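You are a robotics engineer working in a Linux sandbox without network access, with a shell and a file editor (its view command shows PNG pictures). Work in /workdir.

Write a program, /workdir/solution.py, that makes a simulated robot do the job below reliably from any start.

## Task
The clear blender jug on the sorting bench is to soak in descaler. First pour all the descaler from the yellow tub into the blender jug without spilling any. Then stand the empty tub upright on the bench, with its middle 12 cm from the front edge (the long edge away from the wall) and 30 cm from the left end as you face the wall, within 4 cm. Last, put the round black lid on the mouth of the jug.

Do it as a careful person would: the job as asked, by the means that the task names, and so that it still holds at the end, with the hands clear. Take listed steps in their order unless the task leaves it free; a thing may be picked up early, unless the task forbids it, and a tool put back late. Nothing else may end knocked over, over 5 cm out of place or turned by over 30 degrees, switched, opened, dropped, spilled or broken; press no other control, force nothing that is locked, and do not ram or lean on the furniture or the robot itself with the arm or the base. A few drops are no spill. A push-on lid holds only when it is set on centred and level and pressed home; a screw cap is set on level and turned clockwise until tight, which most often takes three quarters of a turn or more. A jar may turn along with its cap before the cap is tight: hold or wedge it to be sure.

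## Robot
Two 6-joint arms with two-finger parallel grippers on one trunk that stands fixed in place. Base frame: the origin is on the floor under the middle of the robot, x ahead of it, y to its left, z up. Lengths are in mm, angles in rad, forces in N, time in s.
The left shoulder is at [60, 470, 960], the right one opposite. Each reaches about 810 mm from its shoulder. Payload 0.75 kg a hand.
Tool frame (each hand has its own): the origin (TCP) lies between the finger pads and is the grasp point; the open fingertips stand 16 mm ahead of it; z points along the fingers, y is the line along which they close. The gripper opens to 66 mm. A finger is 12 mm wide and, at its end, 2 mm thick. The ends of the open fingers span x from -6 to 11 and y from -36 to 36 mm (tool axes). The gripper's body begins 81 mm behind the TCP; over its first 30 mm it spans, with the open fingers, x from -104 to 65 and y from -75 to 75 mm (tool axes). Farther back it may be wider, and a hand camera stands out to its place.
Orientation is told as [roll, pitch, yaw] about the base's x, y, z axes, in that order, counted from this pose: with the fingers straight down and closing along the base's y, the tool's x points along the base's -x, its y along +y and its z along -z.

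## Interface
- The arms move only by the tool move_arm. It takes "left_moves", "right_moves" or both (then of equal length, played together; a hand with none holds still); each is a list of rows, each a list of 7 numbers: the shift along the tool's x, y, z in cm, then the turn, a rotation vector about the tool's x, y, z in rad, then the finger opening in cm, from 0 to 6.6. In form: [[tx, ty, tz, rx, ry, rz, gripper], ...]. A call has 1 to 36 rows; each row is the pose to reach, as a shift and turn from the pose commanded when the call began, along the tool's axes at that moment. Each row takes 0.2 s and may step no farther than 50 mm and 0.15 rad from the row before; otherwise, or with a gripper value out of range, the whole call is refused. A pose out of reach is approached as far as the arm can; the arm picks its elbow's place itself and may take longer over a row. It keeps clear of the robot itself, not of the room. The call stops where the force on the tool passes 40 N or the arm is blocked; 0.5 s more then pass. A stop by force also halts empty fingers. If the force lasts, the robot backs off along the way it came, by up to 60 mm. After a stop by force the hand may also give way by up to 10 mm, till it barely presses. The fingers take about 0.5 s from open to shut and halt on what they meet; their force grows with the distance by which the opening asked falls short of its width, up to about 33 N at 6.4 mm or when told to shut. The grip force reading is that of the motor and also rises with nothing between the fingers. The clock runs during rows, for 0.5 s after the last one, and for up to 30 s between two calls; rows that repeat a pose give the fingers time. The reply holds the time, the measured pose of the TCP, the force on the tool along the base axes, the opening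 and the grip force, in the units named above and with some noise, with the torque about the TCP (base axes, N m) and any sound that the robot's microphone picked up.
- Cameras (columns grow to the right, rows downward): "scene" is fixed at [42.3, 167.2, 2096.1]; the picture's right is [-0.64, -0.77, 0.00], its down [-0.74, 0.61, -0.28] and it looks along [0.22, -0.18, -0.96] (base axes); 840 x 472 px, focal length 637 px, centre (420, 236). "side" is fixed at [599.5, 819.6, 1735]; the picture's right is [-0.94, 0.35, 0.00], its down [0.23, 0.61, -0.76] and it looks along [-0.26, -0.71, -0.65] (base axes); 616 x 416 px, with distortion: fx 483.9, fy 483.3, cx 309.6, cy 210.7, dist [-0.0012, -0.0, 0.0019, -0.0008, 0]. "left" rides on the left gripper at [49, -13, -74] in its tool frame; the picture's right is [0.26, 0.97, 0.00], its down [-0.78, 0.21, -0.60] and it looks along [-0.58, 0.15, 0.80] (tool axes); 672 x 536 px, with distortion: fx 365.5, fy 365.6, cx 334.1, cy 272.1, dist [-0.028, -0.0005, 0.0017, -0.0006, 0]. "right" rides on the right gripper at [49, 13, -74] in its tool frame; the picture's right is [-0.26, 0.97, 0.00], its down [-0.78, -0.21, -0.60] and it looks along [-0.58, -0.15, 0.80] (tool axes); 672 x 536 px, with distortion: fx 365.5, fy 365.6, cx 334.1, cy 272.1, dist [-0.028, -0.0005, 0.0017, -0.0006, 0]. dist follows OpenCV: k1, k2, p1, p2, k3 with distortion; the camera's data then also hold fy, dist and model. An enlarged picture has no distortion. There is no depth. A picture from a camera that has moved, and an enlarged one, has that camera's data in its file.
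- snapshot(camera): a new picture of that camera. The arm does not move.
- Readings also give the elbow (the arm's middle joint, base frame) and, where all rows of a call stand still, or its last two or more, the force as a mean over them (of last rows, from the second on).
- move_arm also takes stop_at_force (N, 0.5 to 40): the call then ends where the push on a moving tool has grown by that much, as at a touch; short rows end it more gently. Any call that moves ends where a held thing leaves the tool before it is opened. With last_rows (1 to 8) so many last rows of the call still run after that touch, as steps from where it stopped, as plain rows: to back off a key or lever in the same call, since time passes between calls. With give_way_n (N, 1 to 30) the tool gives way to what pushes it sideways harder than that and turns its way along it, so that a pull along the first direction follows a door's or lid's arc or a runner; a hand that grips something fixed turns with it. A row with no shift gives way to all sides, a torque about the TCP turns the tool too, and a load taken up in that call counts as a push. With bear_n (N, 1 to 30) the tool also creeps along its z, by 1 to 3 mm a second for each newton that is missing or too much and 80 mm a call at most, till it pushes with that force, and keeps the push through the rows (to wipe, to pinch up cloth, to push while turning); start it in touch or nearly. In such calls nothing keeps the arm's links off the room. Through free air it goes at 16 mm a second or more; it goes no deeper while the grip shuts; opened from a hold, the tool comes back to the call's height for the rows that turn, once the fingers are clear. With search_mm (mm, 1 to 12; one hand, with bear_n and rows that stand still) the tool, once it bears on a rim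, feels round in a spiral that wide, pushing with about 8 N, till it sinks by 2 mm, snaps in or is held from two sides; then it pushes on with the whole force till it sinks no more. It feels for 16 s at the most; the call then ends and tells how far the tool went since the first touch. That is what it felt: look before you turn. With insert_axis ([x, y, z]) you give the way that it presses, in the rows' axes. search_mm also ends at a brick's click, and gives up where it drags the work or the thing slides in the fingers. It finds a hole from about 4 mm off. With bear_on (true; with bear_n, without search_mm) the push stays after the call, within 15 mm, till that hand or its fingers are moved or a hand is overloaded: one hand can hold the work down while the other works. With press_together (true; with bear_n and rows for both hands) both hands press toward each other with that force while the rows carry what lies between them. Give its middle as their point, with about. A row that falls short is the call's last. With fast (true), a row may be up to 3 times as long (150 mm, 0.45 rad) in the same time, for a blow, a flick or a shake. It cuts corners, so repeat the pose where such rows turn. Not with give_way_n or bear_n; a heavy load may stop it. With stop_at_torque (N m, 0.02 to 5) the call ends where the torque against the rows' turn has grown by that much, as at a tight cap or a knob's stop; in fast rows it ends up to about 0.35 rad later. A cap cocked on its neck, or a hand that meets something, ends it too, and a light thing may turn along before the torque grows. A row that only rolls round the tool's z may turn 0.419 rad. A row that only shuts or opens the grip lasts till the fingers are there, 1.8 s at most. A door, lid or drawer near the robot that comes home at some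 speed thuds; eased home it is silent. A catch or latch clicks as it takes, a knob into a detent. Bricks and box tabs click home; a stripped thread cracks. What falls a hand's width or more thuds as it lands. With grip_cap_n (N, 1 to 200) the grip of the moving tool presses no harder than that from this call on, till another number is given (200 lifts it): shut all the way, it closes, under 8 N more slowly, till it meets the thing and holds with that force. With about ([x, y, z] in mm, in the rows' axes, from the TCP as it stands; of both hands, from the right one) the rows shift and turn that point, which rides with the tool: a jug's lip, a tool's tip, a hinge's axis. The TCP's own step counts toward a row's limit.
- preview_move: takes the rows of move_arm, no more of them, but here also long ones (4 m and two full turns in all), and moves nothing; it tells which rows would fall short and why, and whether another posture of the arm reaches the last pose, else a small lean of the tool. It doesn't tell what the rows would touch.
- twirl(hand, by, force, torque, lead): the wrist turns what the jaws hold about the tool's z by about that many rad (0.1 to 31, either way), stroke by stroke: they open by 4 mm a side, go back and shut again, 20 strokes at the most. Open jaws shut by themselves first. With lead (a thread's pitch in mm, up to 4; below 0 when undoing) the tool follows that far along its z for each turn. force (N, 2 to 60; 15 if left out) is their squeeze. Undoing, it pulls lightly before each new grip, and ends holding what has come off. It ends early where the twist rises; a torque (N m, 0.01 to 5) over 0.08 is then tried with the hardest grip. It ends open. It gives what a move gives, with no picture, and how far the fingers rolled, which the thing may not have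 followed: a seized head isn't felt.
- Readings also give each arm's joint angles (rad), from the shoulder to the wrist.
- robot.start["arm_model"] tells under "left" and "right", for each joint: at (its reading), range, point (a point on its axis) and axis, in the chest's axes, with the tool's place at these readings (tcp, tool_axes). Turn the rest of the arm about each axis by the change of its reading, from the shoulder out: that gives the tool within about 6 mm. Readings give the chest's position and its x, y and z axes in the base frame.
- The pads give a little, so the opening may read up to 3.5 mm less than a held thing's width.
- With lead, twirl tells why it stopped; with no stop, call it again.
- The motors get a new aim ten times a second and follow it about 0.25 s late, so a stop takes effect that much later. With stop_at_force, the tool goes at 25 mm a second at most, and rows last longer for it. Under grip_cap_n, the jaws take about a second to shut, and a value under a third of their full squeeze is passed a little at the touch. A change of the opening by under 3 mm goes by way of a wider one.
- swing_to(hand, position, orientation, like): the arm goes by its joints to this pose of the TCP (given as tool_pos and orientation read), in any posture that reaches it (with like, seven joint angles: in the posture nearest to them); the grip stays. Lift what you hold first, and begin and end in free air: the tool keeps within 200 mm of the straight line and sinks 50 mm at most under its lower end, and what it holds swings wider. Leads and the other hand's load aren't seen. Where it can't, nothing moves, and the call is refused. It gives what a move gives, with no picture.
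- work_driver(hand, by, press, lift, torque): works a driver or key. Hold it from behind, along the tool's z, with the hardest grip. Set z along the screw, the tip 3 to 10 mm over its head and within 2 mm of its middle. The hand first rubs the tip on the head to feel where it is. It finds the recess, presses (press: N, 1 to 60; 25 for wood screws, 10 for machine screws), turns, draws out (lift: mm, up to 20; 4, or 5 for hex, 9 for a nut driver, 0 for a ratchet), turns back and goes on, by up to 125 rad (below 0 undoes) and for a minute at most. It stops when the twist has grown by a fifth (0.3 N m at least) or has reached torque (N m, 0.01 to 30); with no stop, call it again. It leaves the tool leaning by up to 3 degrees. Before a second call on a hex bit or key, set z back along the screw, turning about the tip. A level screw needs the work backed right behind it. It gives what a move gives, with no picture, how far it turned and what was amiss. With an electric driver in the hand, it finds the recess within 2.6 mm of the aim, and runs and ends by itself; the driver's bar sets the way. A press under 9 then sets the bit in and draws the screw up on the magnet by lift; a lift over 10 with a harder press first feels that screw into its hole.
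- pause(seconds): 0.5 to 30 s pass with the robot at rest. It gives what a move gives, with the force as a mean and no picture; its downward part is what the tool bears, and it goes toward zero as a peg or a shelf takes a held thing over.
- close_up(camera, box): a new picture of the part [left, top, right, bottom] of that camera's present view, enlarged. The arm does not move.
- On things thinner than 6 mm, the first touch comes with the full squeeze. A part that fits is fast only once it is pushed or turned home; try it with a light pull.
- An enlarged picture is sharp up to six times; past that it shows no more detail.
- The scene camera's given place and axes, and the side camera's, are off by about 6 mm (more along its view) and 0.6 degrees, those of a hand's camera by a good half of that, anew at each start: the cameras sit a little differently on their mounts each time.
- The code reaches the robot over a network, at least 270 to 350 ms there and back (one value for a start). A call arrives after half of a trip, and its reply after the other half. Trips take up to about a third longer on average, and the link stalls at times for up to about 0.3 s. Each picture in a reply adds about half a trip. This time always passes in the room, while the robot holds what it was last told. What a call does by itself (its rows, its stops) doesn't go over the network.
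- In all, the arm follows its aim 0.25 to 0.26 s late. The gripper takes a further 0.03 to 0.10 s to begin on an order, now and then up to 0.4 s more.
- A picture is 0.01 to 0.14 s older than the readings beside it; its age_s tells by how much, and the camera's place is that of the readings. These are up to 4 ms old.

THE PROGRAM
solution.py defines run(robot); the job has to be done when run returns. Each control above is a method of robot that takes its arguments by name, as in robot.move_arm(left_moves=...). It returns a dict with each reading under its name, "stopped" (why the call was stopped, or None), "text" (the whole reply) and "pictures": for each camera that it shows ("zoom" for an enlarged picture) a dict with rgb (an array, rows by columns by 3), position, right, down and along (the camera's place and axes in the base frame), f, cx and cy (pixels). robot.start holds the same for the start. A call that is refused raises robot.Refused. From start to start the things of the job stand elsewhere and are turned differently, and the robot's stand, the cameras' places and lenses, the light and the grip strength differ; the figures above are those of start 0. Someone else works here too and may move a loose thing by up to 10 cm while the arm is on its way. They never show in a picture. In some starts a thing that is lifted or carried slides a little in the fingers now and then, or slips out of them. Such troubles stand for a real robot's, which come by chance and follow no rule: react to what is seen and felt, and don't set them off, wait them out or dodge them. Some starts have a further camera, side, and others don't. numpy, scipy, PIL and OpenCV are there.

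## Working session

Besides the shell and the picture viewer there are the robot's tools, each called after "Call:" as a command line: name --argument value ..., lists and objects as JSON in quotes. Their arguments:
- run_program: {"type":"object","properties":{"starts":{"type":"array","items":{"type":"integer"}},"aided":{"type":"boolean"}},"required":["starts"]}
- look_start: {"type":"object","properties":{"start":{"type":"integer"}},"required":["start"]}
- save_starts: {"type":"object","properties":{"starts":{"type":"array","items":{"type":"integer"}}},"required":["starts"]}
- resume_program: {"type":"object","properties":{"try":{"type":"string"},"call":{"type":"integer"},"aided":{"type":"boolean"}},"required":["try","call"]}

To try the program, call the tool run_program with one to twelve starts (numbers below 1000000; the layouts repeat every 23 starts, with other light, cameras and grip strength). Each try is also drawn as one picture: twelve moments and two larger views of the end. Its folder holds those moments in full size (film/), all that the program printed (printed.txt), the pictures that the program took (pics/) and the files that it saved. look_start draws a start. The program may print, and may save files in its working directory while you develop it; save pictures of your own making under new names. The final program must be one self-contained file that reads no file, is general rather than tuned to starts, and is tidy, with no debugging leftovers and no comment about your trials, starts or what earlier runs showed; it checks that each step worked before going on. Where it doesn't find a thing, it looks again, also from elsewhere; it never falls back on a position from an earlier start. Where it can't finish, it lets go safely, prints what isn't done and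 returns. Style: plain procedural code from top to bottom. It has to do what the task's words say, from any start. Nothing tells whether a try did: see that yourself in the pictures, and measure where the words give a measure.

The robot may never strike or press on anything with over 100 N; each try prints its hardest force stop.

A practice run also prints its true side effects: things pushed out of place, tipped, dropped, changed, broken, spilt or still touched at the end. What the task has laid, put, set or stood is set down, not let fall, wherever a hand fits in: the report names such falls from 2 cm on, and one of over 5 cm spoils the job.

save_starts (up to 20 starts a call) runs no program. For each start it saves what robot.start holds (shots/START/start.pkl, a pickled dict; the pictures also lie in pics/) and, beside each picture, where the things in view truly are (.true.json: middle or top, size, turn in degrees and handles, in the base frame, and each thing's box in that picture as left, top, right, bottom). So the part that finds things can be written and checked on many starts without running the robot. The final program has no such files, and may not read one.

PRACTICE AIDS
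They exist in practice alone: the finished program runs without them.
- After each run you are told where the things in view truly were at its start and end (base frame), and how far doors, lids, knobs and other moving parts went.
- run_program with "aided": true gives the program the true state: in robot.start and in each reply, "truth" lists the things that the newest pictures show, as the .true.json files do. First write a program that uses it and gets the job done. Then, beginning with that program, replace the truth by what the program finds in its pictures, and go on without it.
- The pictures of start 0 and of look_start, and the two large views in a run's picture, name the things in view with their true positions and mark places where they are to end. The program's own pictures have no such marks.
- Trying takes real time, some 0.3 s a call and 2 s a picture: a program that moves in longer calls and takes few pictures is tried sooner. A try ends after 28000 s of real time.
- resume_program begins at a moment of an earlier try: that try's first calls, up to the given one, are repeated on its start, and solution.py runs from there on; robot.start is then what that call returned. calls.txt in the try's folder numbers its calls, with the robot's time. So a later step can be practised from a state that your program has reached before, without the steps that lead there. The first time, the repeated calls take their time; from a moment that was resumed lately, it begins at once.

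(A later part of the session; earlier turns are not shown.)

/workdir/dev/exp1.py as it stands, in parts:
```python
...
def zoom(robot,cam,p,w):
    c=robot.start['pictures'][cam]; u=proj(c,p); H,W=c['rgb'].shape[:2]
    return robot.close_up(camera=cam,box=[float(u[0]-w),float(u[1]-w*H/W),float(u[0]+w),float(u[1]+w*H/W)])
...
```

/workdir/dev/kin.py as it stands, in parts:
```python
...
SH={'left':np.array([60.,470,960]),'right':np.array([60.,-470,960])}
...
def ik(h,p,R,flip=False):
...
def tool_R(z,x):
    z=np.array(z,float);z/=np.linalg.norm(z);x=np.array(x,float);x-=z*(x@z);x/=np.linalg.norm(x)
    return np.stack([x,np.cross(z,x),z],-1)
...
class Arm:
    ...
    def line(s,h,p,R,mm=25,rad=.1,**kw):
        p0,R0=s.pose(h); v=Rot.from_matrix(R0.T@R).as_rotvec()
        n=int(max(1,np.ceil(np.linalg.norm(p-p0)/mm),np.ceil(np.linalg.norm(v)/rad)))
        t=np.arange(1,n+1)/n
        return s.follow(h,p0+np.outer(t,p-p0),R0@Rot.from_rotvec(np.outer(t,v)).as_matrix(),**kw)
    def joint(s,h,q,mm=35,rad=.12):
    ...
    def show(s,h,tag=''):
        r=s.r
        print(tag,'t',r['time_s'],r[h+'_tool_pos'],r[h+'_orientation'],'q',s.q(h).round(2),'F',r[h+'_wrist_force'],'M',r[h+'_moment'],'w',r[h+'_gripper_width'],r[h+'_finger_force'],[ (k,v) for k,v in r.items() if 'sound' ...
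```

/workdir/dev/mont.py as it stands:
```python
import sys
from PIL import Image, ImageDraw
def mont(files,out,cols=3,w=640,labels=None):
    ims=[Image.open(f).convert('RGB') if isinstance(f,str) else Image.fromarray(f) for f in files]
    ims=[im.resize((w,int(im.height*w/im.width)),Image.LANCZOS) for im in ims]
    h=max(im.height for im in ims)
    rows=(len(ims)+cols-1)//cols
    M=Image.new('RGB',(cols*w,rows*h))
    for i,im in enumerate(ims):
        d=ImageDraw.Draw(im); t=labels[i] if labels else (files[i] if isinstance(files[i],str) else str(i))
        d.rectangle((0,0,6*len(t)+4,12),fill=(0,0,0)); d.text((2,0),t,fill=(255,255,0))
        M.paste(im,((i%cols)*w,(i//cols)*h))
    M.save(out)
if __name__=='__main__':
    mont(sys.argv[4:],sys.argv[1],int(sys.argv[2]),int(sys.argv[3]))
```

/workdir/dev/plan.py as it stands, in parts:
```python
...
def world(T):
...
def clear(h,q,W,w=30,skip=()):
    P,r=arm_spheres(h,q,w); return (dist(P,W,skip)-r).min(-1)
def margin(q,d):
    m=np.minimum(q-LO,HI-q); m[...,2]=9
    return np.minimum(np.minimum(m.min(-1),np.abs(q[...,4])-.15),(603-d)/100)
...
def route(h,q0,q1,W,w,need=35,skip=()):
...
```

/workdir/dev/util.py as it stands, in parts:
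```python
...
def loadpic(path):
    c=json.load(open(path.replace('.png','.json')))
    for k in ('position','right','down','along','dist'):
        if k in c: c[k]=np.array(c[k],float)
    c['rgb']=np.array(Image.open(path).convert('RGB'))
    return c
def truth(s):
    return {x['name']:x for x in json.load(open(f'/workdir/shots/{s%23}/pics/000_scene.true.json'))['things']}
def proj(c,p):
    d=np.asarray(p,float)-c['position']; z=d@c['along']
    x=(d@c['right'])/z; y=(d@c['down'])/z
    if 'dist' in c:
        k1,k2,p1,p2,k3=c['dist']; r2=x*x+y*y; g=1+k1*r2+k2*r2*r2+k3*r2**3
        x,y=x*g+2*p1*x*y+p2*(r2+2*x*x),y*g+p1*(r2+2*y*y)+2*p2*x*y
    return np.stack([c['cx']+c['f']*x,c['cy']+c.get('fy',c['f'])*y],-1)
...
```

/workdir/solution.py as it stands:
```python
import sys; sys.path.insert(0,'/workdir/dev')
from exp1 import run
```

View /workdir/out/m1.png

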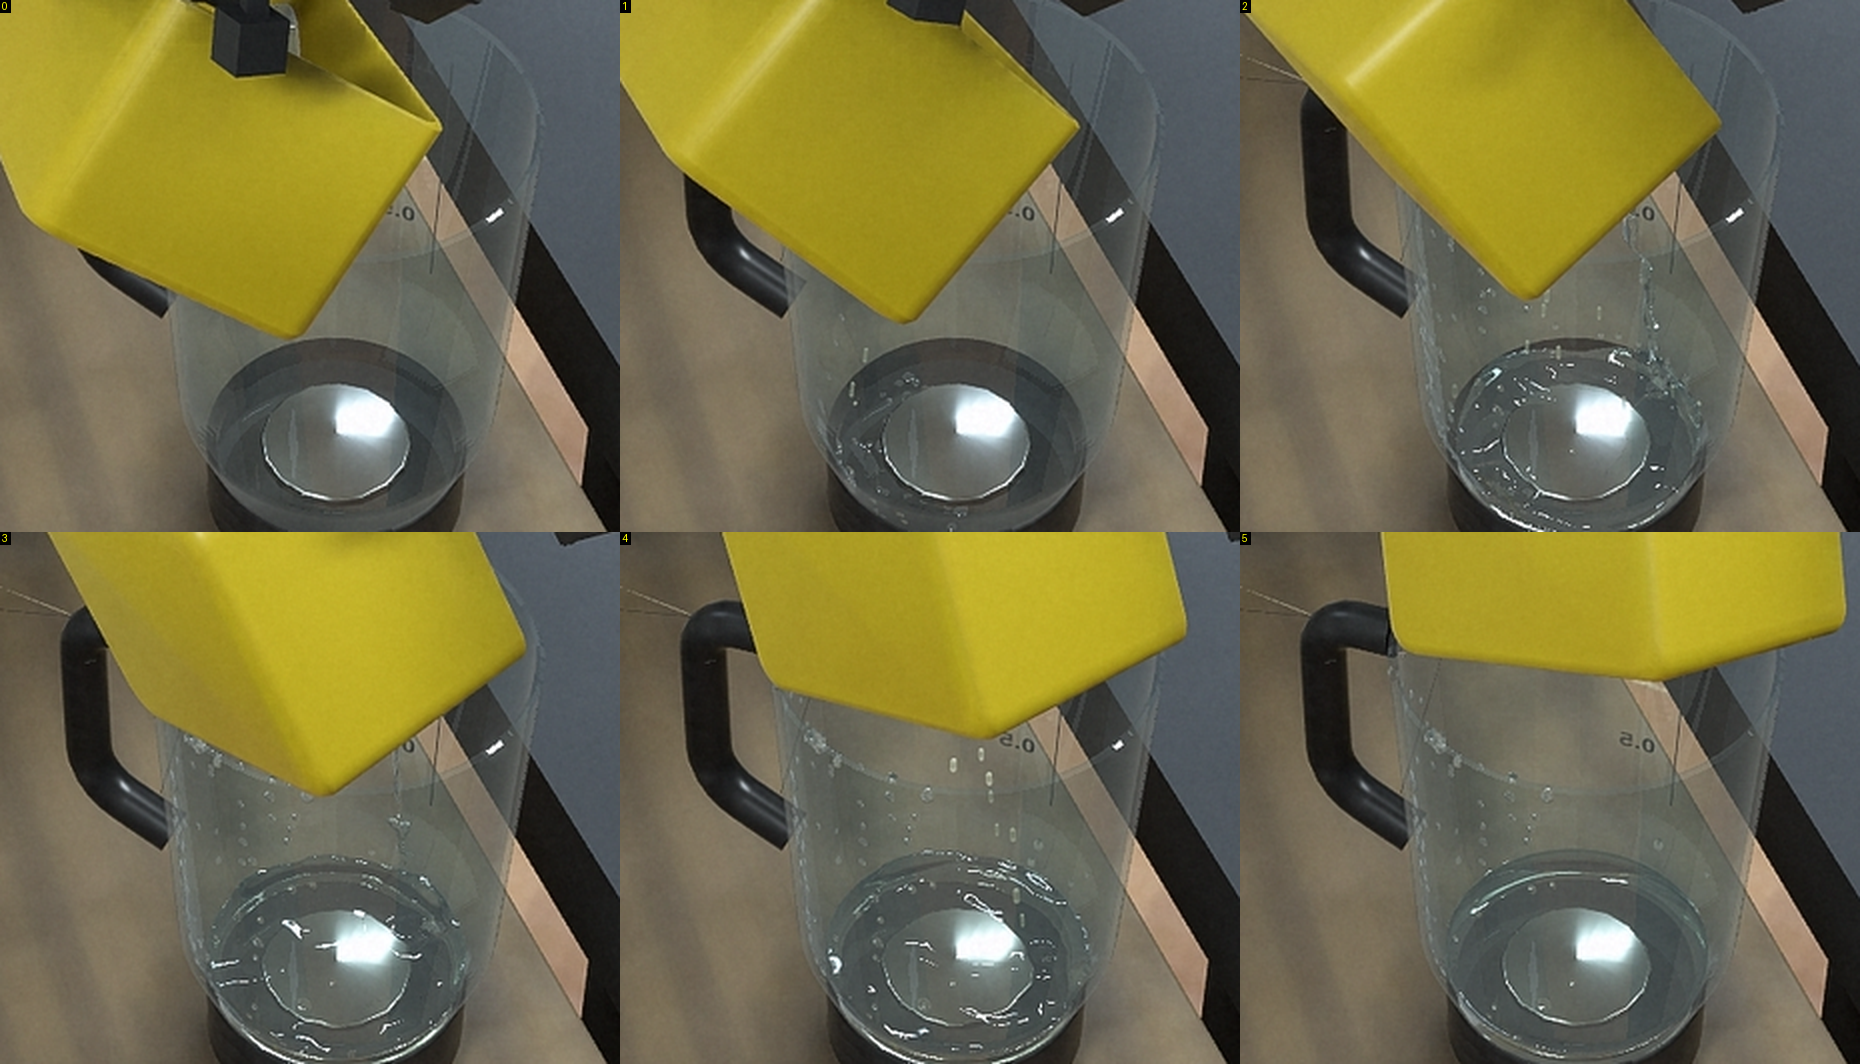

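```bash
cd /workdir; ls runs; cat dev/o5.py dev/o6.py; python3 - <<'E'
import sys; sys.path.insert(0,'dev')
from util import *; from plan import *
np.set_printoptions(precision=2,suppress=True,linewidth=200)
for s in range(40):
    c=loadpic(f'shots/{s}/pics/000_scene.png'); W=world(truth(s))
    j=W['jug'][0];l=W['lid'][0]
    print(s,c['position'].round(),c['along'],round(c['f']),c['rgb'].shape[:2],'dist' in c,'jug',j[:2].round(),[round(np.hypot(*(j-SH[h])[:2])) for h in SH],'lid',l[:2],[round(np.hypot(*(l-SH[h])[:2])) for h in SH], proj(c,j+[0,0,205]).round(),proj(c,l).round())
E
```

```text
003_start0
004_start0
005_start0
006_start0
import sys; sys.path.insert(0,'dev')
from util import *; from mont import mont; from fit import *; from kin import *
T=truth(0)
def corr(src,full=False):
    c=loadpic(src)
    p0=np.array([383.,-68,860]);R0=rz(np.radians(-4.))
    p,R,e,fr=fit_tub(c,p0,R0,ws=(60,40,20,10,5,3,3),wall=2.5)
    if full:
        D=R0@R.T; return D,D@(c['position']-p)+p0
    a=p+R[:,2]*40-c['position'];b=p0+[0,0,40]-c['position']
    return Rot.align_vectors([b],[a])[0].as_matrix(),c['position']
def app(src,DP):
    c=loadpic(src);c['position']=DP[1]
    for k in('right','down','along'): c[k]=DP[0]@c[k]
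    return c
if __name__=='__main__':
  P='runs/003_start0/pics/';Q='runs/004_start0/pics/'
  sc=corr(P+'001_zoom.png');si=corr(P+'004_zoom.png')
  ims=[]
  for c,crop in ((app(P+'002_zoom.png',sc),(190,0,560,420)),(app(P+'005_zoom.png',si),(160,30,520,410)),(app(Q+'019_left.png',corr(Q+'019_left.png',1)),(190,90,480,370))):
    S=3; im=cv2.resize(c['rgb'],None,fx=S,fy=S,interpolation=cv2.INTER_CUBIC)
    im=np.clip((im.astype(float)-40)*2,0,255).astype(np.uint8)
    raw=im[crop[1]*S:crop[3]*S,crop[0]*S:crop[2]*S].copy()
    o=np.array([324,182.3,860]);R=rz(np.radians(-47.))
    for r,z,col in((68,205,(255,0,0)),(48,0,(0,255,0)),(48,32,(0,255,255)),(26,40,(255,0,255))):
        poly(im,proj(c,circ(o+[0,0,z],r)),col,s=S)
    H=np.array([[66,0,182],[95,0,182],[107,0,165],[104,0,105],[92,0,88],[57,0,72.]])@R.T+o
    poly(im,proj(c,H),(255,255,0),closed=False,s=S)
    ims+=[raw,im[crop[1]*S:crop[3]*S,crop[0]*S:crop[2]*S].copy()]
  mont(ims[::2]+ims[1::2],'out/m1.png',3,660)
import sys; sys.path.insert(0,'dev')
from o5 import *; from o4 import box
P='runs/003_start0/pics/';Q='runs/004_start0/pics/'
sc=corr(P+'001_zoom.png');si=corr(P+'004_zoom.png')
c=loadpic(Q+'007_right.png');D,pc=corr(Q+'007_right.png',1)
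p=np.array([351.9,-106.7,1016.3]);R=Rot.from_euler('xyz',[0,.04,.932]).as_matrix()@DOWN
print('cam in tool',R.T@(c['position']-p),R.T@c['right'],R.T@c['down'],R.T@c['along'])
pt=pc+D@(p-c['position']);Rt=D@R; print(pt-p)
q,_=ik('right',pt,Rt);_,_,E,W=fk('right',q);print(q)
F=rz(q[0])@ry(q[1]+q[2]);F4=F@rz(q[3])
ims=[]
for c in (app(Q+'008_zoom.png',si),app(Q+'009_zoom.png',sc)):
    S=2; im=cv2.resize(c['rgb'],None,fx=S,fy=S,interpolation=cv2.INTER_CUBIC); im=((im/255.)**.7*255).astype(np.uint8)
    box(im,c,(-25,-75,-100),(25,75,-81),pt,Rt,(255,0,0),S)
    box(im,c,(-104,-22,-115),(-60,22,-81),pt,Rt,(0,255,0),S)
    box(im,c,(-25,-25,-215),(25,25,-100),pt,Rt,(0,255,255),S)
    box(im,c,(39,3,-84),(59,23,-64),pt,Rt,(255,0,255),S)
    box(im,c,(-6,33,14),(11,36,16),pt,Rt,(255,255,0),S)
    box(im,c,(-6,-36,14),(11,-33,16),pt,Rt,(255,255,0),S)
    box(im,c,(-20,-22,-100),(20,50,0),W,F4,(255,128,0),S)
    box(im,c,(-18,-22,-300),(18,22,-100),W,F,(128,128,255),S)
    ims.append(im)
mont(ims,'out/m1.png',1,1400)
0 [  42.  167. 2096.] [ 0.22 -0.18 -0.96] 637 (472, 840) False jug [324. 182.] [390, 704] lid [646.  76.] [706, 801] [303. 293.] [269. 164.]
1 [ 140.   84. 2179.] [ 0.11 -0.13 -0.99] 648 (472, 840) False jug [363.  59.] [510, 610] lid [631. -14.] [749, 731] [329. 254.] [268. 161.]
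2 [ 424. -286. 2222.] [-0.01  0.16 -0.99] 448 (472, 840) False jug [435.  17.] [588, 614] lid [ 653. -109.] [829, 694] [429. 195.] [497. 255.]
3 [ 593.  155. 2157.] [-0.12 -0.11 -0.99] 554 (472, 840) False jug [390.  78.] [512, 640] lid [715. 197.] [710, 935] [458. 226.] [399. 382.]
4 [ 172.  221. 2144.] [ 0.14 -0.18 -0.97] 648 (472, 840) False jug [344. 134.] [440, 667] lid [614. -91.] [788, 671] [373. 280.] [349. 134.]
5 [  82.   -6. 2169.] [ 0.16 -0.1  -0.98] 648 (472, 840) False jug [342.  81.] [480, 619] lid [ 589. -127.] [798, 630] [296. 261.] [339. 127.]
6 [ 139.  -64. 2150.] [ 0.17 -0.04 -0.98] 648 (472, 840) False jug [376.  58.] [519, 615] lid [681. -94.] [839, 726] [317. 232.] [373.  94.]
7 [ 285.  269. 2171.] [ 0.13 -0.31 -0.94] 648 (472, 840) False jug [380.  15.] [557, 581] lid [ 631. -189.] [872, 636] [427. 302.] [357. 197.]
8 [ 489.  217. 2180.] [-0.14 -0.16 -0.98] 611 (472, 840) False jug [348.  48.] [511, 592] lid [618. -50.] [763, 698] [419. 250.] [294. 314.]
9 [  80. -315. 2135.] [ 0.22  0.29 -0.93] 648 (472, 840) False jug [360.  46.] [519, 597] lid [ 627. -177.] [860, 638] [422. 215.] [589. 261.]
10 [ 212.  238. 2162.] [ 0.14 -0.23 -0.96] 648 (472, 840) False jug [332.  80.] [475, 613] lid [ 656. -115.] [835, 694] [409. 294.] [330. 157.]
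11 [ 268.  -83. 2185.] [ 0.07 -0.01 -1.  ] 465 (472, 840) False jug [289.  62.] [468, 579] lid [ 612. -122.] [809, 653] [359. 271.] [408. 148.]
12 [ 512.  170. 2193.] [-0.15 -0.12 -0.98] 641 (472, 840) False jug [333.  65.] [489, 600] lid [638. -97.] [810, 688] [438. 243.] [281. 325.]
13 [ 578.   94. 2202.] [-0.22 -0.06 -0.97] 554 (472, 840) False jug [379.  46.] [530, 607] lid [638. -71.] [792, 702] [424. 264.] [346. 370.]
14 [ 561. -312. 2116.] [-0.17  0.31 -0.94] 521 (472, 840) False jug [340. 137.] [435, 668] lid [582.  83.] [650, 760] [428. 189.] [503. 284.]
15 [  17. -182. 2111.] [ 0.3   0.08 -0.95] 648 (472, 840) False jug [379.  91.] [495, 645] lid [657. -60.] [798, 724] [318. 195.] [437. 130.]
16 [ 341.  -38. 2222.] [ 0.02 -0.02 -1.  ] 509 (472, 840) False jug [475.  62.] [582, 674] lid [657. -60.] [798, 724] [467. 184.] [525. 236.]
17 [  20.  -34. 2148.] [ 0.29  0.03 -0.96] 648 (472, 840) False jug [370.  81.] [497, 633] lid [648. -81.] [806, 705] [375. 218.] [471. 134.]
18 [ 327. -372. 2109.] [ 0.03  0.29 -0.96] 479 (472, 840) False jug [424. 137.] [494, 707] lid [630.   4.] [736, 741] [440. 155.] [517. 226.]
19 [ 239. -442. 2155.] [ 0.02  0.26 -0.96] 451 (472, 840) False jug [391.   8.] [568, 581] lid [ 659. -133.] [850, 687] [463. 175.] [552. 238.]
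20 [ 328.  340. 2149.] [ 0.03 -0.38 -0.93] 648 (472, 840) False jug [353.  70.] [496, 614] lid [645. -97.] [815, 694] [416. 329.] [284. 267.]
21 [ 306.  293. 2152.] [ 0.1  -0.31 -0.95] 648 (472, 840) False jug [367.  99.] [482, 646] lid [ 676. -197.] [908, 674] [420. 330.] [324. 177.]
22 [ 202.   -7. 2179.] [ 0.14  0.01 -0.99] 547 (472, 840) False jug [298. 139.] [408, 654] lid [603.  10.] [712, 725] [350. 266.] [419. 153.]
23 [ 359.   51. 2177.] [ 0.01 -0.08 -1.  ] 637 (472, 840) False jug [324. 182.] [390, 704] lid [646.  76.] [706, 801] [427. 369.] [281. 277.]
24 [ 360.  198. 2189.] [-0.03 -0.28 -0.96] 648 (472, 840) False jug [363.  59.] [510, 610] lid [631. -14.] [749, 731] [410. 341.] [278. 330.]
25 [ 268.  -80. 2226.] [ 0.11  0.05 -0.99] 648 (472, 840) False jug [435.  17.] [588, 614] lid [ 653. -109.] [829, 694] [411. 211.] [508. 161.]
26 [ 389. -114. 2175.] [ 0.11  0.1  -0.99] 648 (472, 840) False jug [390.  78.] [512, 640] lid [715. 197.] [710, 935] [337. 259.] [413. 118.]
27 [ 178.   55. 2172.] [ 0.11 -0.13 -0.99] 546 (472, 840) False jug [344. 134.] [440, 667] lid [614. -91.] [788, 671] [332. 305.] [323. 168.]
28 [ 134. -138. 2181.] [ 0.19  0.07 -0.98] 648 (472, 840) False jug [342.  81.] [480, 619] lid [ 589. -127.] [798, 630] [342. 213.] [486. 160.]
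29 [ 436. -412. 2125.] [-0.04  0.26 -0.96] 472 (472, 840) False jug [376.  58.] [519, 615] lid [681. -94.] [839, 726] [426. 162.] [527. 260.]
30 [ 435.   12. 2237.] [-0.11 -0.07 -0.99] 514 (472, 840) False jug [380.  15.] [557, 581] lid [ 631. -189.] [872, 636] [434. 285.] [316. 325.]
31 [ 439. -123. 2215.] [-0.1   0.14 -0.98] 648 (472, 840) False jug [348.  48.] [511, 592] lid [618. -50.] [763, 698] [434. 245.] [512. 375.]
32 [  55.   99. 2150.] [ 0.26 -0.09 -0.96] 648 (472, 840) False jug [360.  46.] [519, 597] lid [ 627. -177.] [860, 638] [394. 241.] [457. 123.]
33 [ 317. -115. 2216.] [ 0.01 -0.02 -1.  ] 607 (472, 840) False jug [332.  80.] [475, 613] lid [ 656. -115.] [835, 694] [421. 120.] [565. 223.]
34 [ 175.  -51. 2172.] [ 0.06 -0.02 -1.  ] 614 (472, 840) False jug [289.  62.] [468, 579] lid [ 612. -122.] [809, 653] [340. 239.] [381.  76.]
35 [ 592. -105. 2204.] [-0.21 -0.01 -0.98] 533 (472, 840) False jug [333.  65.] [489, 600] lid [638. -97.] [810, 688] [504. 233.] [422. 368.]
36 [ 257. -408. 2150.] [ 0.01  0.25 -0.97] 478 (472, 840) False jug [379.  46.] [530, 607] lid [638. -71.] [792, 702] [466. 166.] [554. 232.]
37 [ 116. -281. 2097.] [ 0.11  0.24 -0.96] 494 (472, 840) False jug [340. 137.] [435, 668] lid [582.  83.] [650, 760] [432. 156.] [520. 170.]
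38 [  39.  -43. 2132.] [ 0.25  0.03 -0.97] 648 (472, 840) False jug [379.  91.] [495, 645] lid [657. -60.] [798, 724] [369. 195.] [466. 112.]
39 [ 427.   46. 2221.] [-0.05 -0.03 -1.  ] 648 (472, 840) False jug [475.  62.] [582, 674] lid [657. -60.] [798, 724] [414. 301.] [320. 343.]
```

```bash
cd /workdir; cat > dev/exp2.py <<'E'
import sys; sys.path.insert(0,'/workdir/dev')
from plan import *
from util import proj
from exp1 import zoom,tr
np.set_printoptions(precision=1,suppress=True)
def lid_grasp(az,beta,sig):
    t=np.array([np.cos(az),np.sin(az),0]);z=np.sin(beta)*t-[0,0,np.cos(beta)]
    R=tool_R(z,sig*(t*np.cos(beta)+[0,0,np.sin(beta)]))
    low=(16*R[2,2]+np.array([-6,11])*R[2,0]).min()
    return np.array([0,0,29-low])-t*8*np.sin(beta),R
def run(robot):
    A=Arm(robot); T={t['name']:t for t in robot.start['truth']}; W=world(T)
    h,o='left','right'
    L=W['lid'][0]; d=L-SH[h]; az=np.arctan2(d[1],d[0]); beta=np.radians(42)
    g,G=lid_grasp(az,beta,1); print(g)
    zoom(robot,'scene',W['jug'][0]+[0,0,150],110); zoom(robot,'scene',L,110)
    back=np.array([0,0,.35])-G[:,2];back/=back[2]
    q,dd=ik(h,L+g+back*90,G); print(q,dd)
    for v in route(h,A.q(h),q,W,66): A.joint(h,v)
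    A.show(h,'pre'); robot.snapshot(camera=h)
    for up in (50,20,3):
        A.line(h,L+g+back*up,G,mm=15); A.show(h,'app'); print(L+g+back*up); robot.snapshot(camera=h)
    zoom(robot,'side',L+[0,0,30],60); zoom(robot,'scene',L,110)
    J=W['jug'][0]+[0,0,215]; d=J-SH[o]; d[2]=0; d/=np.linalg.norm(d)
    z=d*np.cos(.3)+[0,0,np.sin(.3)]
    R=tool_R(d*np.cos(.5)+[0,0,-np.sin(.5)],[0,0,-1]); p=J-d*170+[0,0,20]
    q,dd=ik(o,p,R); print(q,dd,margin(q,dd),clear(o,q,W,66))
    for v in route(o,A.q(o),q,W,66): A.joint(o,v)
    A.show(o,'look'); robot.snapshot(camera=o)
E
echo "import sys; sys.path.insert(0,'/workdir/dev')
from exp2 import run" > solution.py
python3 - <<'E'
import sys; sys.path.insert(0,'dev')
from exp2 import *; from util import truth
W=world(truth(0));o='right'
J=W['jug'][0]+[0,0,215]; d=J-SH[o]; d[2]=0; d/=np.linalg.norm(d)
for t in (.3,.5,.6):
    R=tool_R(d*np.cos(t)+[0,0,-np.sin(t)],[0,0,-1]); p=J-d*170+[0,0,20]
    for f in (0,1):
        q,dd=ik(o,p,R,f); print(q,dd,margin(q,dd),clear(o,q,W,66),p+R@[49,13,-74],R@[-.58,-.15,.8])
    R=tool_R(d*np.cos(t)+[0,0,np.sin(t)],[0,0,1]); p=J-d*170+[0,0,20]
    for f in (0,1):
        q,dd=ik(o,p,R,f); print('  ',q,dd,margin(q,dd),clear(o,q,W,66),p+R@[49,13,-74],R@[-.58,-.15,.8])
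E
```

```text
[1.2 0.  1.9 3.1 0.1 3.1] 393.7629665277301 -0.18159265358979315 92.05086974648103 [ 216.2  -49.4 1070.1] [0.5 0.8 0.3]
[ 1.2  0.   1.9 -0.  -0.1 -0. ] 393.7629665277301 -0.09052137872463094 92.05086974648103 [ 216.2  -49.4 1070.1] [0.5 0.8 0.3]
   [ 1.2  0.2  2.1  3.1  1.  -0. ] 350.9032508958752 -0.18159265358979315 38.75744828062247 [ 240.3  -59.1 1119.9] [ 0.2  0.9 -0.3]
   [ 1.2  0.2  2.1 -0.  -1.   3.1] 350.9032508958752 -0.18159265358979315 38.75744828062247 [ 240.3  -59.1 1119.9] [ 0.2  0.9 -0.3]
[ 1.2  0.   1.8 -0.   0.3  0. ] 426.11966438405983 0.12179571728773728 92.68934376547273 [ 215.   -52.4 1087.5] [0.5 0.9 0.1]
[ 1.2  0.   1.8  3.1 -0.3 -3.1] 426.11966438405983 -0.18159265358979315 92.68934376547273 [ 215.   -52.4 1087.5] [0.5 0.9 0.1]
   [ 1.2  0.3  2.1 -3.1  1.3 -0. ] 360.2776848564589 -0.18159265358979315 7.504184954199481 [ 239.1  -62.2 1102.5] [ 0.2  1.  -0.1]
   [ 1.2  0.3  2.1  0.  -1.3  3.1] 360.2776848564589 -0.18159265358979315 7.504184954199481 [ 239.1  -62.2 1102.5] [ 0.2  1.  -0.1]
[ 1.2  0.   1.7 -0.   0.4  0. ] 444.2213646084411 0.285063066342787 93.14159403892425 [ 214.8  -52.7 1096.3] [0.5 0.9 0. ]
[ 1.2  0.   1.7  3.1 -0.4 -3.1] 444.2213646084411 -0.18159265358979315 93.14159403892425 [ 214.8  -52.7 1096.3] [0.5 0.9 0. ]
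   [ 1.2  0.4  2.  -3.1  1.5  0. ] 369.2576791996637 -0.18159265358979315 2.29979725536527 [ 238.9  -62.4 1093.7] [ 0.2  1.  -0. ]
   [ 1.2  0.4  2.   0.  -1.5 -3.1] 369.2576791996637 -0.18159265358979315 2.2997972553652772 [ 238.9  -62.4 1093.7] [ 0.2  1.  -0. ]
```

```bash
cd /workdir; sed -i 's/g,G=lid_grasp(az,beta,1)/g,G=lid_grasp(az,beta,-1)/; s/tool_R(d\*np.cos(.5)+\[0,0,-np.sin(.5)\],\[0,0,-1\]); p=J-d\*170+\[0,0,20\]/tool_R(d*np.cos(.8)+[0,0,-np.sin(.8)],[0,0,-1]); p=J-d*150+[0,0,-15]/' dev/exp2.py; tail -8 dev/exp2.py
```

```text
        A.line(h,L+g+back*up,G,mm=15); A.show(h,'app'); print(L+g+back*up); robot.snapshot(camera=h)
    zoom(robot,'side',L+[0,0,30],60); zoom(robot,'scene',L,110)
    J=W['jug'][0]+[0,0,215]; d=J-SH[o]; d[2]=0; d/=np.linalg.norm(d)
    z=d*np.cos(.3)+[0,0,np.sin(.3)]
    R=tool_R(d*np.cos(.8)+[0,0,-np.sin(.8)],[0,0,-1]); p=J-d*150+[0,0,-15]
    q,dd=ik(o,p,R); print(q,dd,margin(q,dd),clear(o,q,W,66))
    for v in route(o,A.q(o),q,W,66): A.joint(o,v)
    A.show(o,'look'); robot.snapshot(camera=o)
```

Call:
run_program --starts '[0]' --aided true

```text
start 0: the program ran to its end; ended at 19 s after 15 calls; force stops 0; side effects: none; picture: runs/007_start0/film.png
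truly, at the start (base frame, mm): flat cell tub middle [383.0, -68.0, 900.0], turned -4.0 degrees; blender jug middle [341.0, 164.0, 963.0], turned -47.0 degrees; sorting bench top [480.0, -120.0, 860.0], turned -90.0 degrees; blender lid middle [646.0, 76.0, 879.0], turned -120.0 degrees; scrap scale tare button middle [239.0, -350.0, 924.0], slid to -0.0 (shut 0.0, open 2.0); scrap scale middle [343.0, -290.0, 990.0], turned -90.0 degrees; breaker board till switch middle [646.0, -255.0, 1235.0], turned to 44.0 degrees (shut 0.0, open 44.0); ball bearing middle [503.0, 214.0, 864.0], turned -6.0 degrees; breaker board test switch middle [646.0, -205.0, 1235.0], turned to 44.0 degrees (shut 0.0, open 44.0)
truly, at the end (base frame, mm): flat cell tub middle [383.0, -68.0, 900.0], turned -4.0 degrees; blender jug middle [341.0, 164.0, 963.0], turned -47.0 degrees; sorting bench top [480.0, -120.0, 860.0], turned -90.0 degrees; blender lid middle [646.0, 76.0, 879.0], turned -120.0 degrees; ball bearing middle [503.0, 214.0, 864.0], turned -6.0 degrees; breaker board main switch middle [646.0, -5.0, 1235.0], turned to 44.0 degrees (shut 0.0, open 44.0); breaker board desk switch middle [646.0, -55.0, 1235.0], turned to 44.0 degrees (shut 0.0, open 44.0); breaker board video switch middle [646.0, -105.0, 1235.0], turned to 44.0 degrees (shut 0.0, open 44.0); scrap scale middle [343.0, -290.0, 990.0], turned -90.0 degrees; breaker board motors switch middle [646.0, -155.0, 1235.0], turned to 44.0 degrees (shut 0.0, open 44.0); scrap scale tare button middle [239.0, -350.0, 924.0], slid to -0.0 (shut 0.0, open 2.0); breaker board test switch middle [646.0, -205.0, 1235.0], turned to 44.0 degrees (shut 0.0, open 44.0)
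truly, parts that move: scrap scale tare button slides from 0 (shut) to 2 (open) mm: -0 at the start, -0 to -0 on the way, -0 at the end; breaker board till switch turns from 0 (shut) to 44 (open) degrees: 44 at the start, 44 to 44 on the way, 44 at the end; breaker board test switch turns from 0 (shut) to 44 (open) degrees: 44 at the start, 44 to 44 on the way, 44 at the end; breaker board main switch turns from 0 (shut) to 44 (open) degrees: 44 at the start, 44 to 44 on the way, 44 at the end; breaker board desk switch turns from 0 (shut) to 44 (open) degrees: 44 at the start, 44 to 44 on the way, 44 at the end; breaker board video switch turns from 0 (shut) to 44 (open) degrees: 44 at the start, 44 to 44 on the way, 44 at the end; breaker board motors switch turns from 0 (shut) to 44 (open) degrees: 44 at the start, 44 to 44 on the way, 44 at the end
[-4.4  3.  48.3]
[-0.6  0.6  1.1  0.   0.7 -0. ] 544.9166611253385
pre t 4.9 [594.9, 112.5, 994.2] [0.009, -0.71, -0.595] q [-0.6  0.6  1.1  0.   0.8 -0. ] F [-18.2, 12.5, -2.6] M [0.17, 0.39, -0.02] w 66.0 0.0 []
app t 6.9 [616.2, 95.4, 958.1] [0.004, -0.736, -0.597] q [-0.6  0.7  1.   0.   0.7  0. ] F [-19.5, 13.7, -1.4] M [0.33, 0.28, 0.01] w 66.0 0.2 []
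[616.2  96.1 958.3]
app t 9.0 [630.8, 84.9, 928.9] [0.002, -0.738, -0.597] q [-0.6  0.8  0.9 -0.   0.7  0. ] F [-22.0, 13.8, -0.5] M [0.23, 0.23, -0.02] w 66.0 0.1 []
[631.4  85.8 928.3]
app t 10.8 [640.7, 77.9, 912.1] [-0.005, -0.735, -0.588] q [-0.6  0.9  0.8 -0.   0.7 -0. ] F [-24.4, 16.1, -1.2] M [-0.1, -0.38, -0.06] w 66.0 0.1 []
[640.   80.  911.3]
[ 1.2  0.2  1.5 -0.   0.7  0. ] 480.5642270738033 0.5187755456765516 72.32410733983659
look t 18.0 [268.8, 42.4, 1058.7] [-0.01, -0.763, 1.195] q [ 1.2  0.2  1.5 -0.   0.7 -0. ] F [-5.3, -14.0, -2.8] M [-0.43, 0.22, 0.04] w 66.0 0.1 []
```

```bash
cd /workdir; ls runs/007_start0/pics/*.png | tail -9; python3 dev/mont.py out/m1.png 3 660 $(ls runs/007_start0/pics/*.png | tail -9)
```

```text
runs/007_start0/pics/001_zoom.png
runs/007_start0/pics/002_zoom.png
runs/007_start0/pics/004_left.png
runs/007_start0/pics/007_left.png
runs/007_start0/pics/009_left.png
runs/007_start0/pics/012_left.png
runs/007_start0/pics/013_zoom.png
runs/007_start0/pics/014_zoom.png
runs/007_start0/pics/018_right.png
```

View /workdir/out/m1.png

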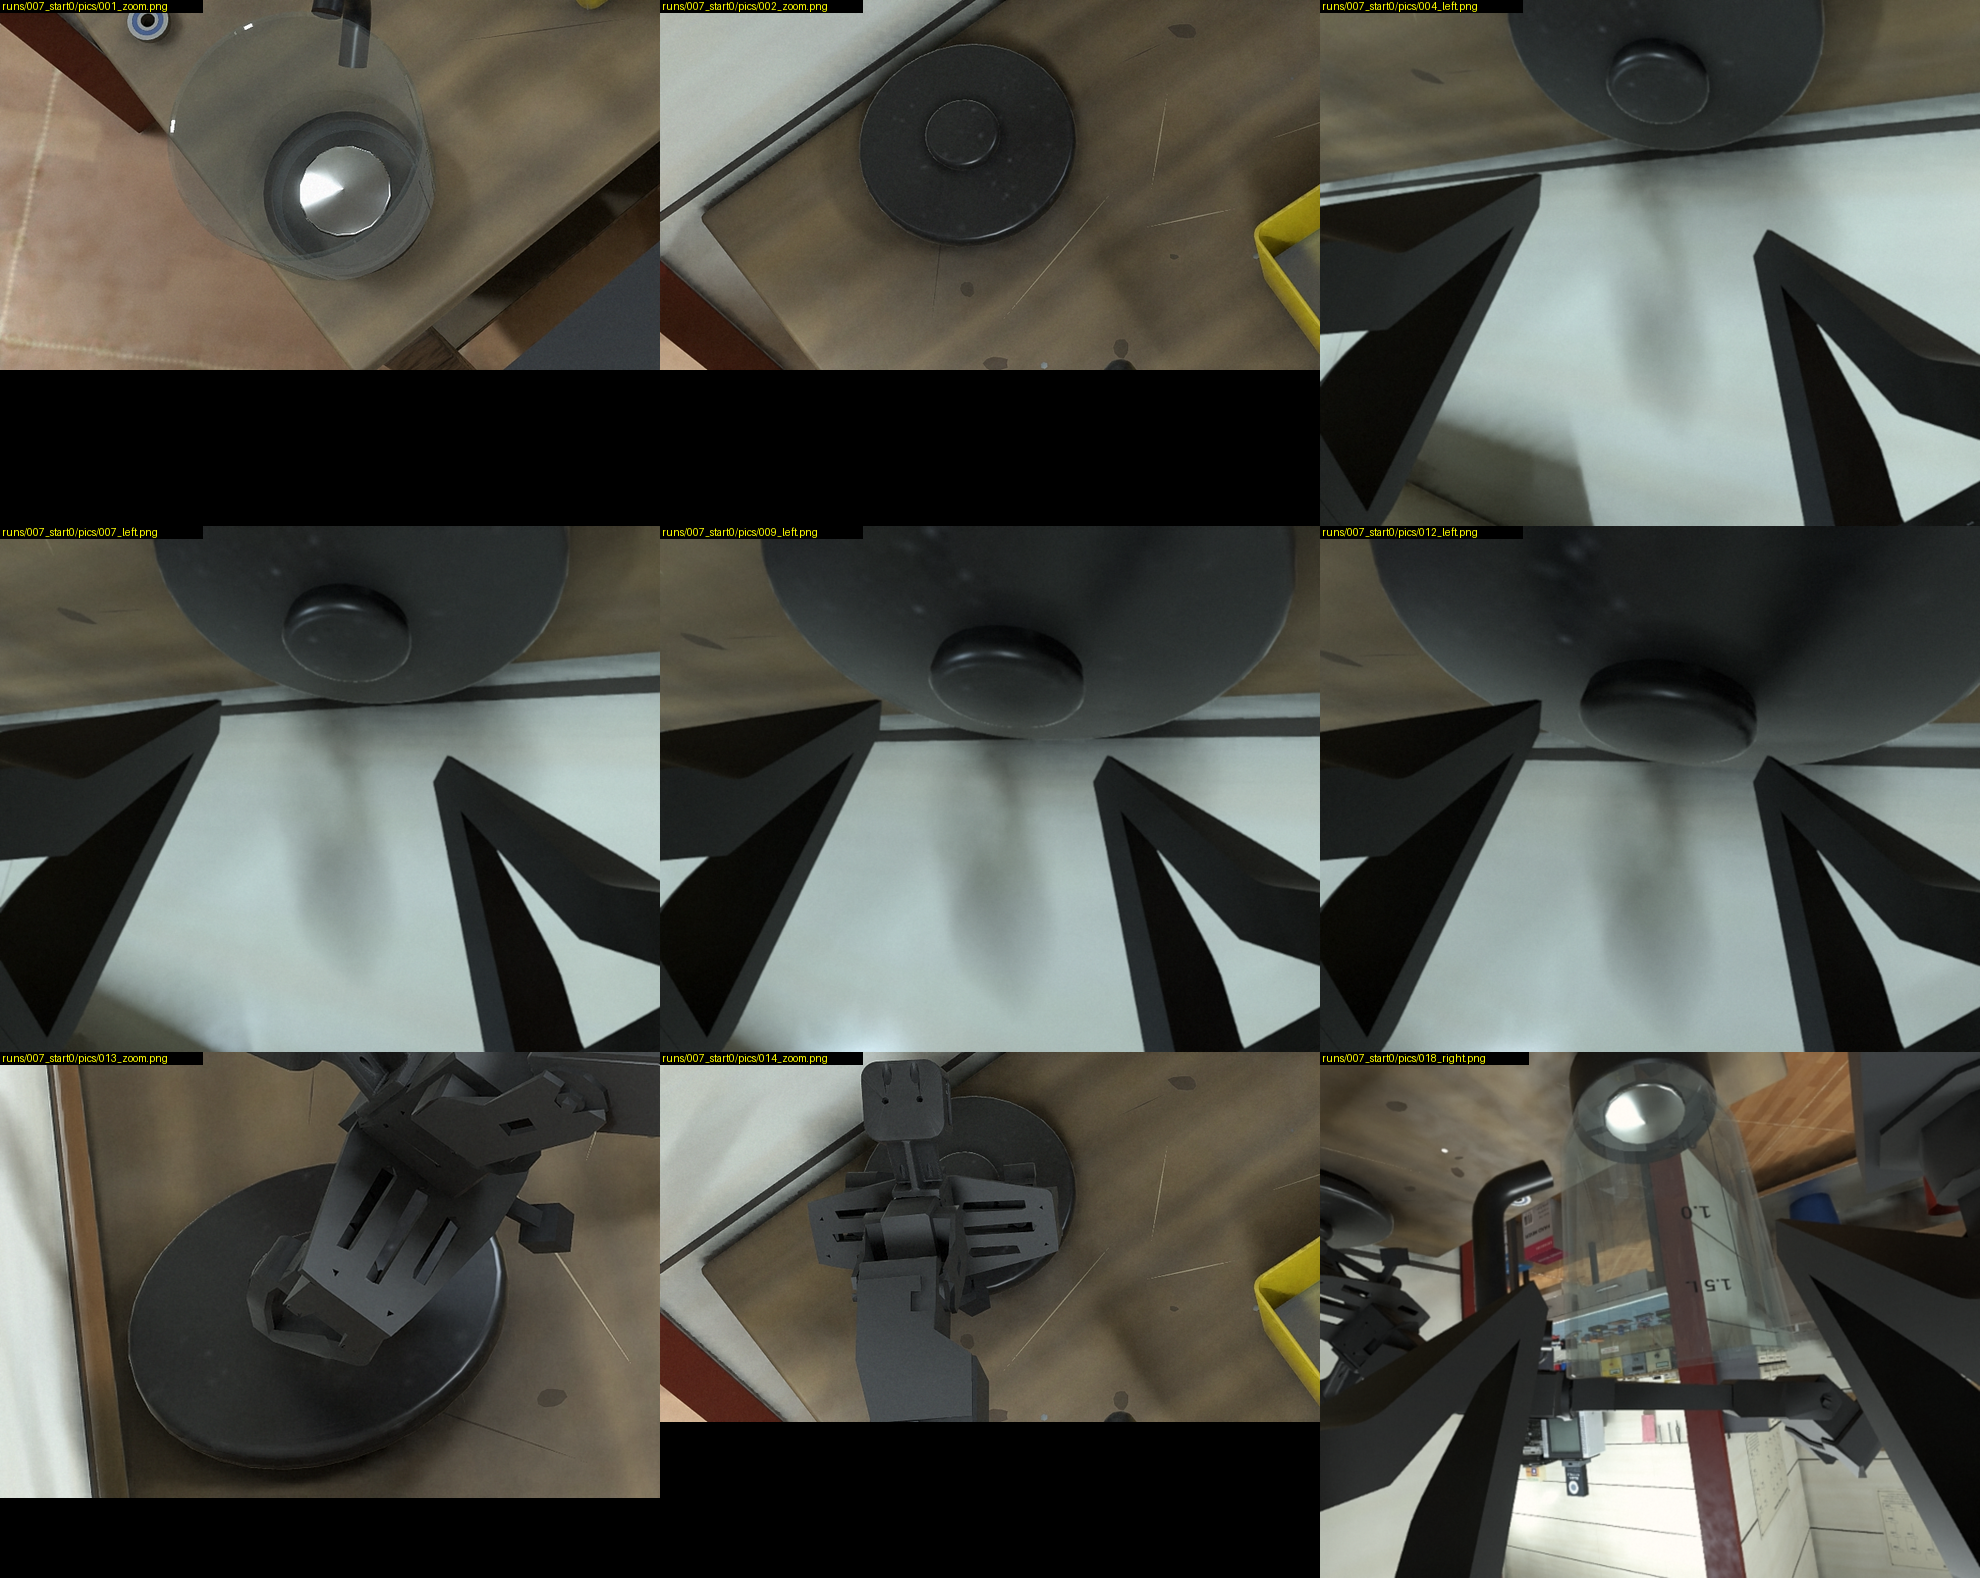

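```bash
cd /workdir; python3 - <<'E'
import sys; sys.path.insert(0,'dev')
from util import *; from mont import mont
c=loadpic('runs/007_start0/pics/001_zoom.png')
im=c['rgb'][0:380,190:590].astype(np.float32)
a=np.clip((im-50)*2.2,0,255).astype(np.uint8)
L=np.log(cv2.GaussianBlur(im,(0,0),1)+5); ch=L[...,0]-L[...,2]
b=np.repeat(np.clip((ch+.1)*350,0,255).astype(np.uint8)[...,None],3,2)
c=loadpic('runs/007_start0/pics/018_right.png')
d=c['rgb'][0:380,130:530][::-1,::-1]
c=loadpic('runs/007_start0/pics/002_zoom.png')
e=np.clip(c['rgb'][0:380,190:590].astype(np.float32)*2.5,0,255).astype(np.uint8)
mont([a,b,np.ascontiguousarray(d),e],'out/m1.png',2,900)
E
```

```text
(no output)
```

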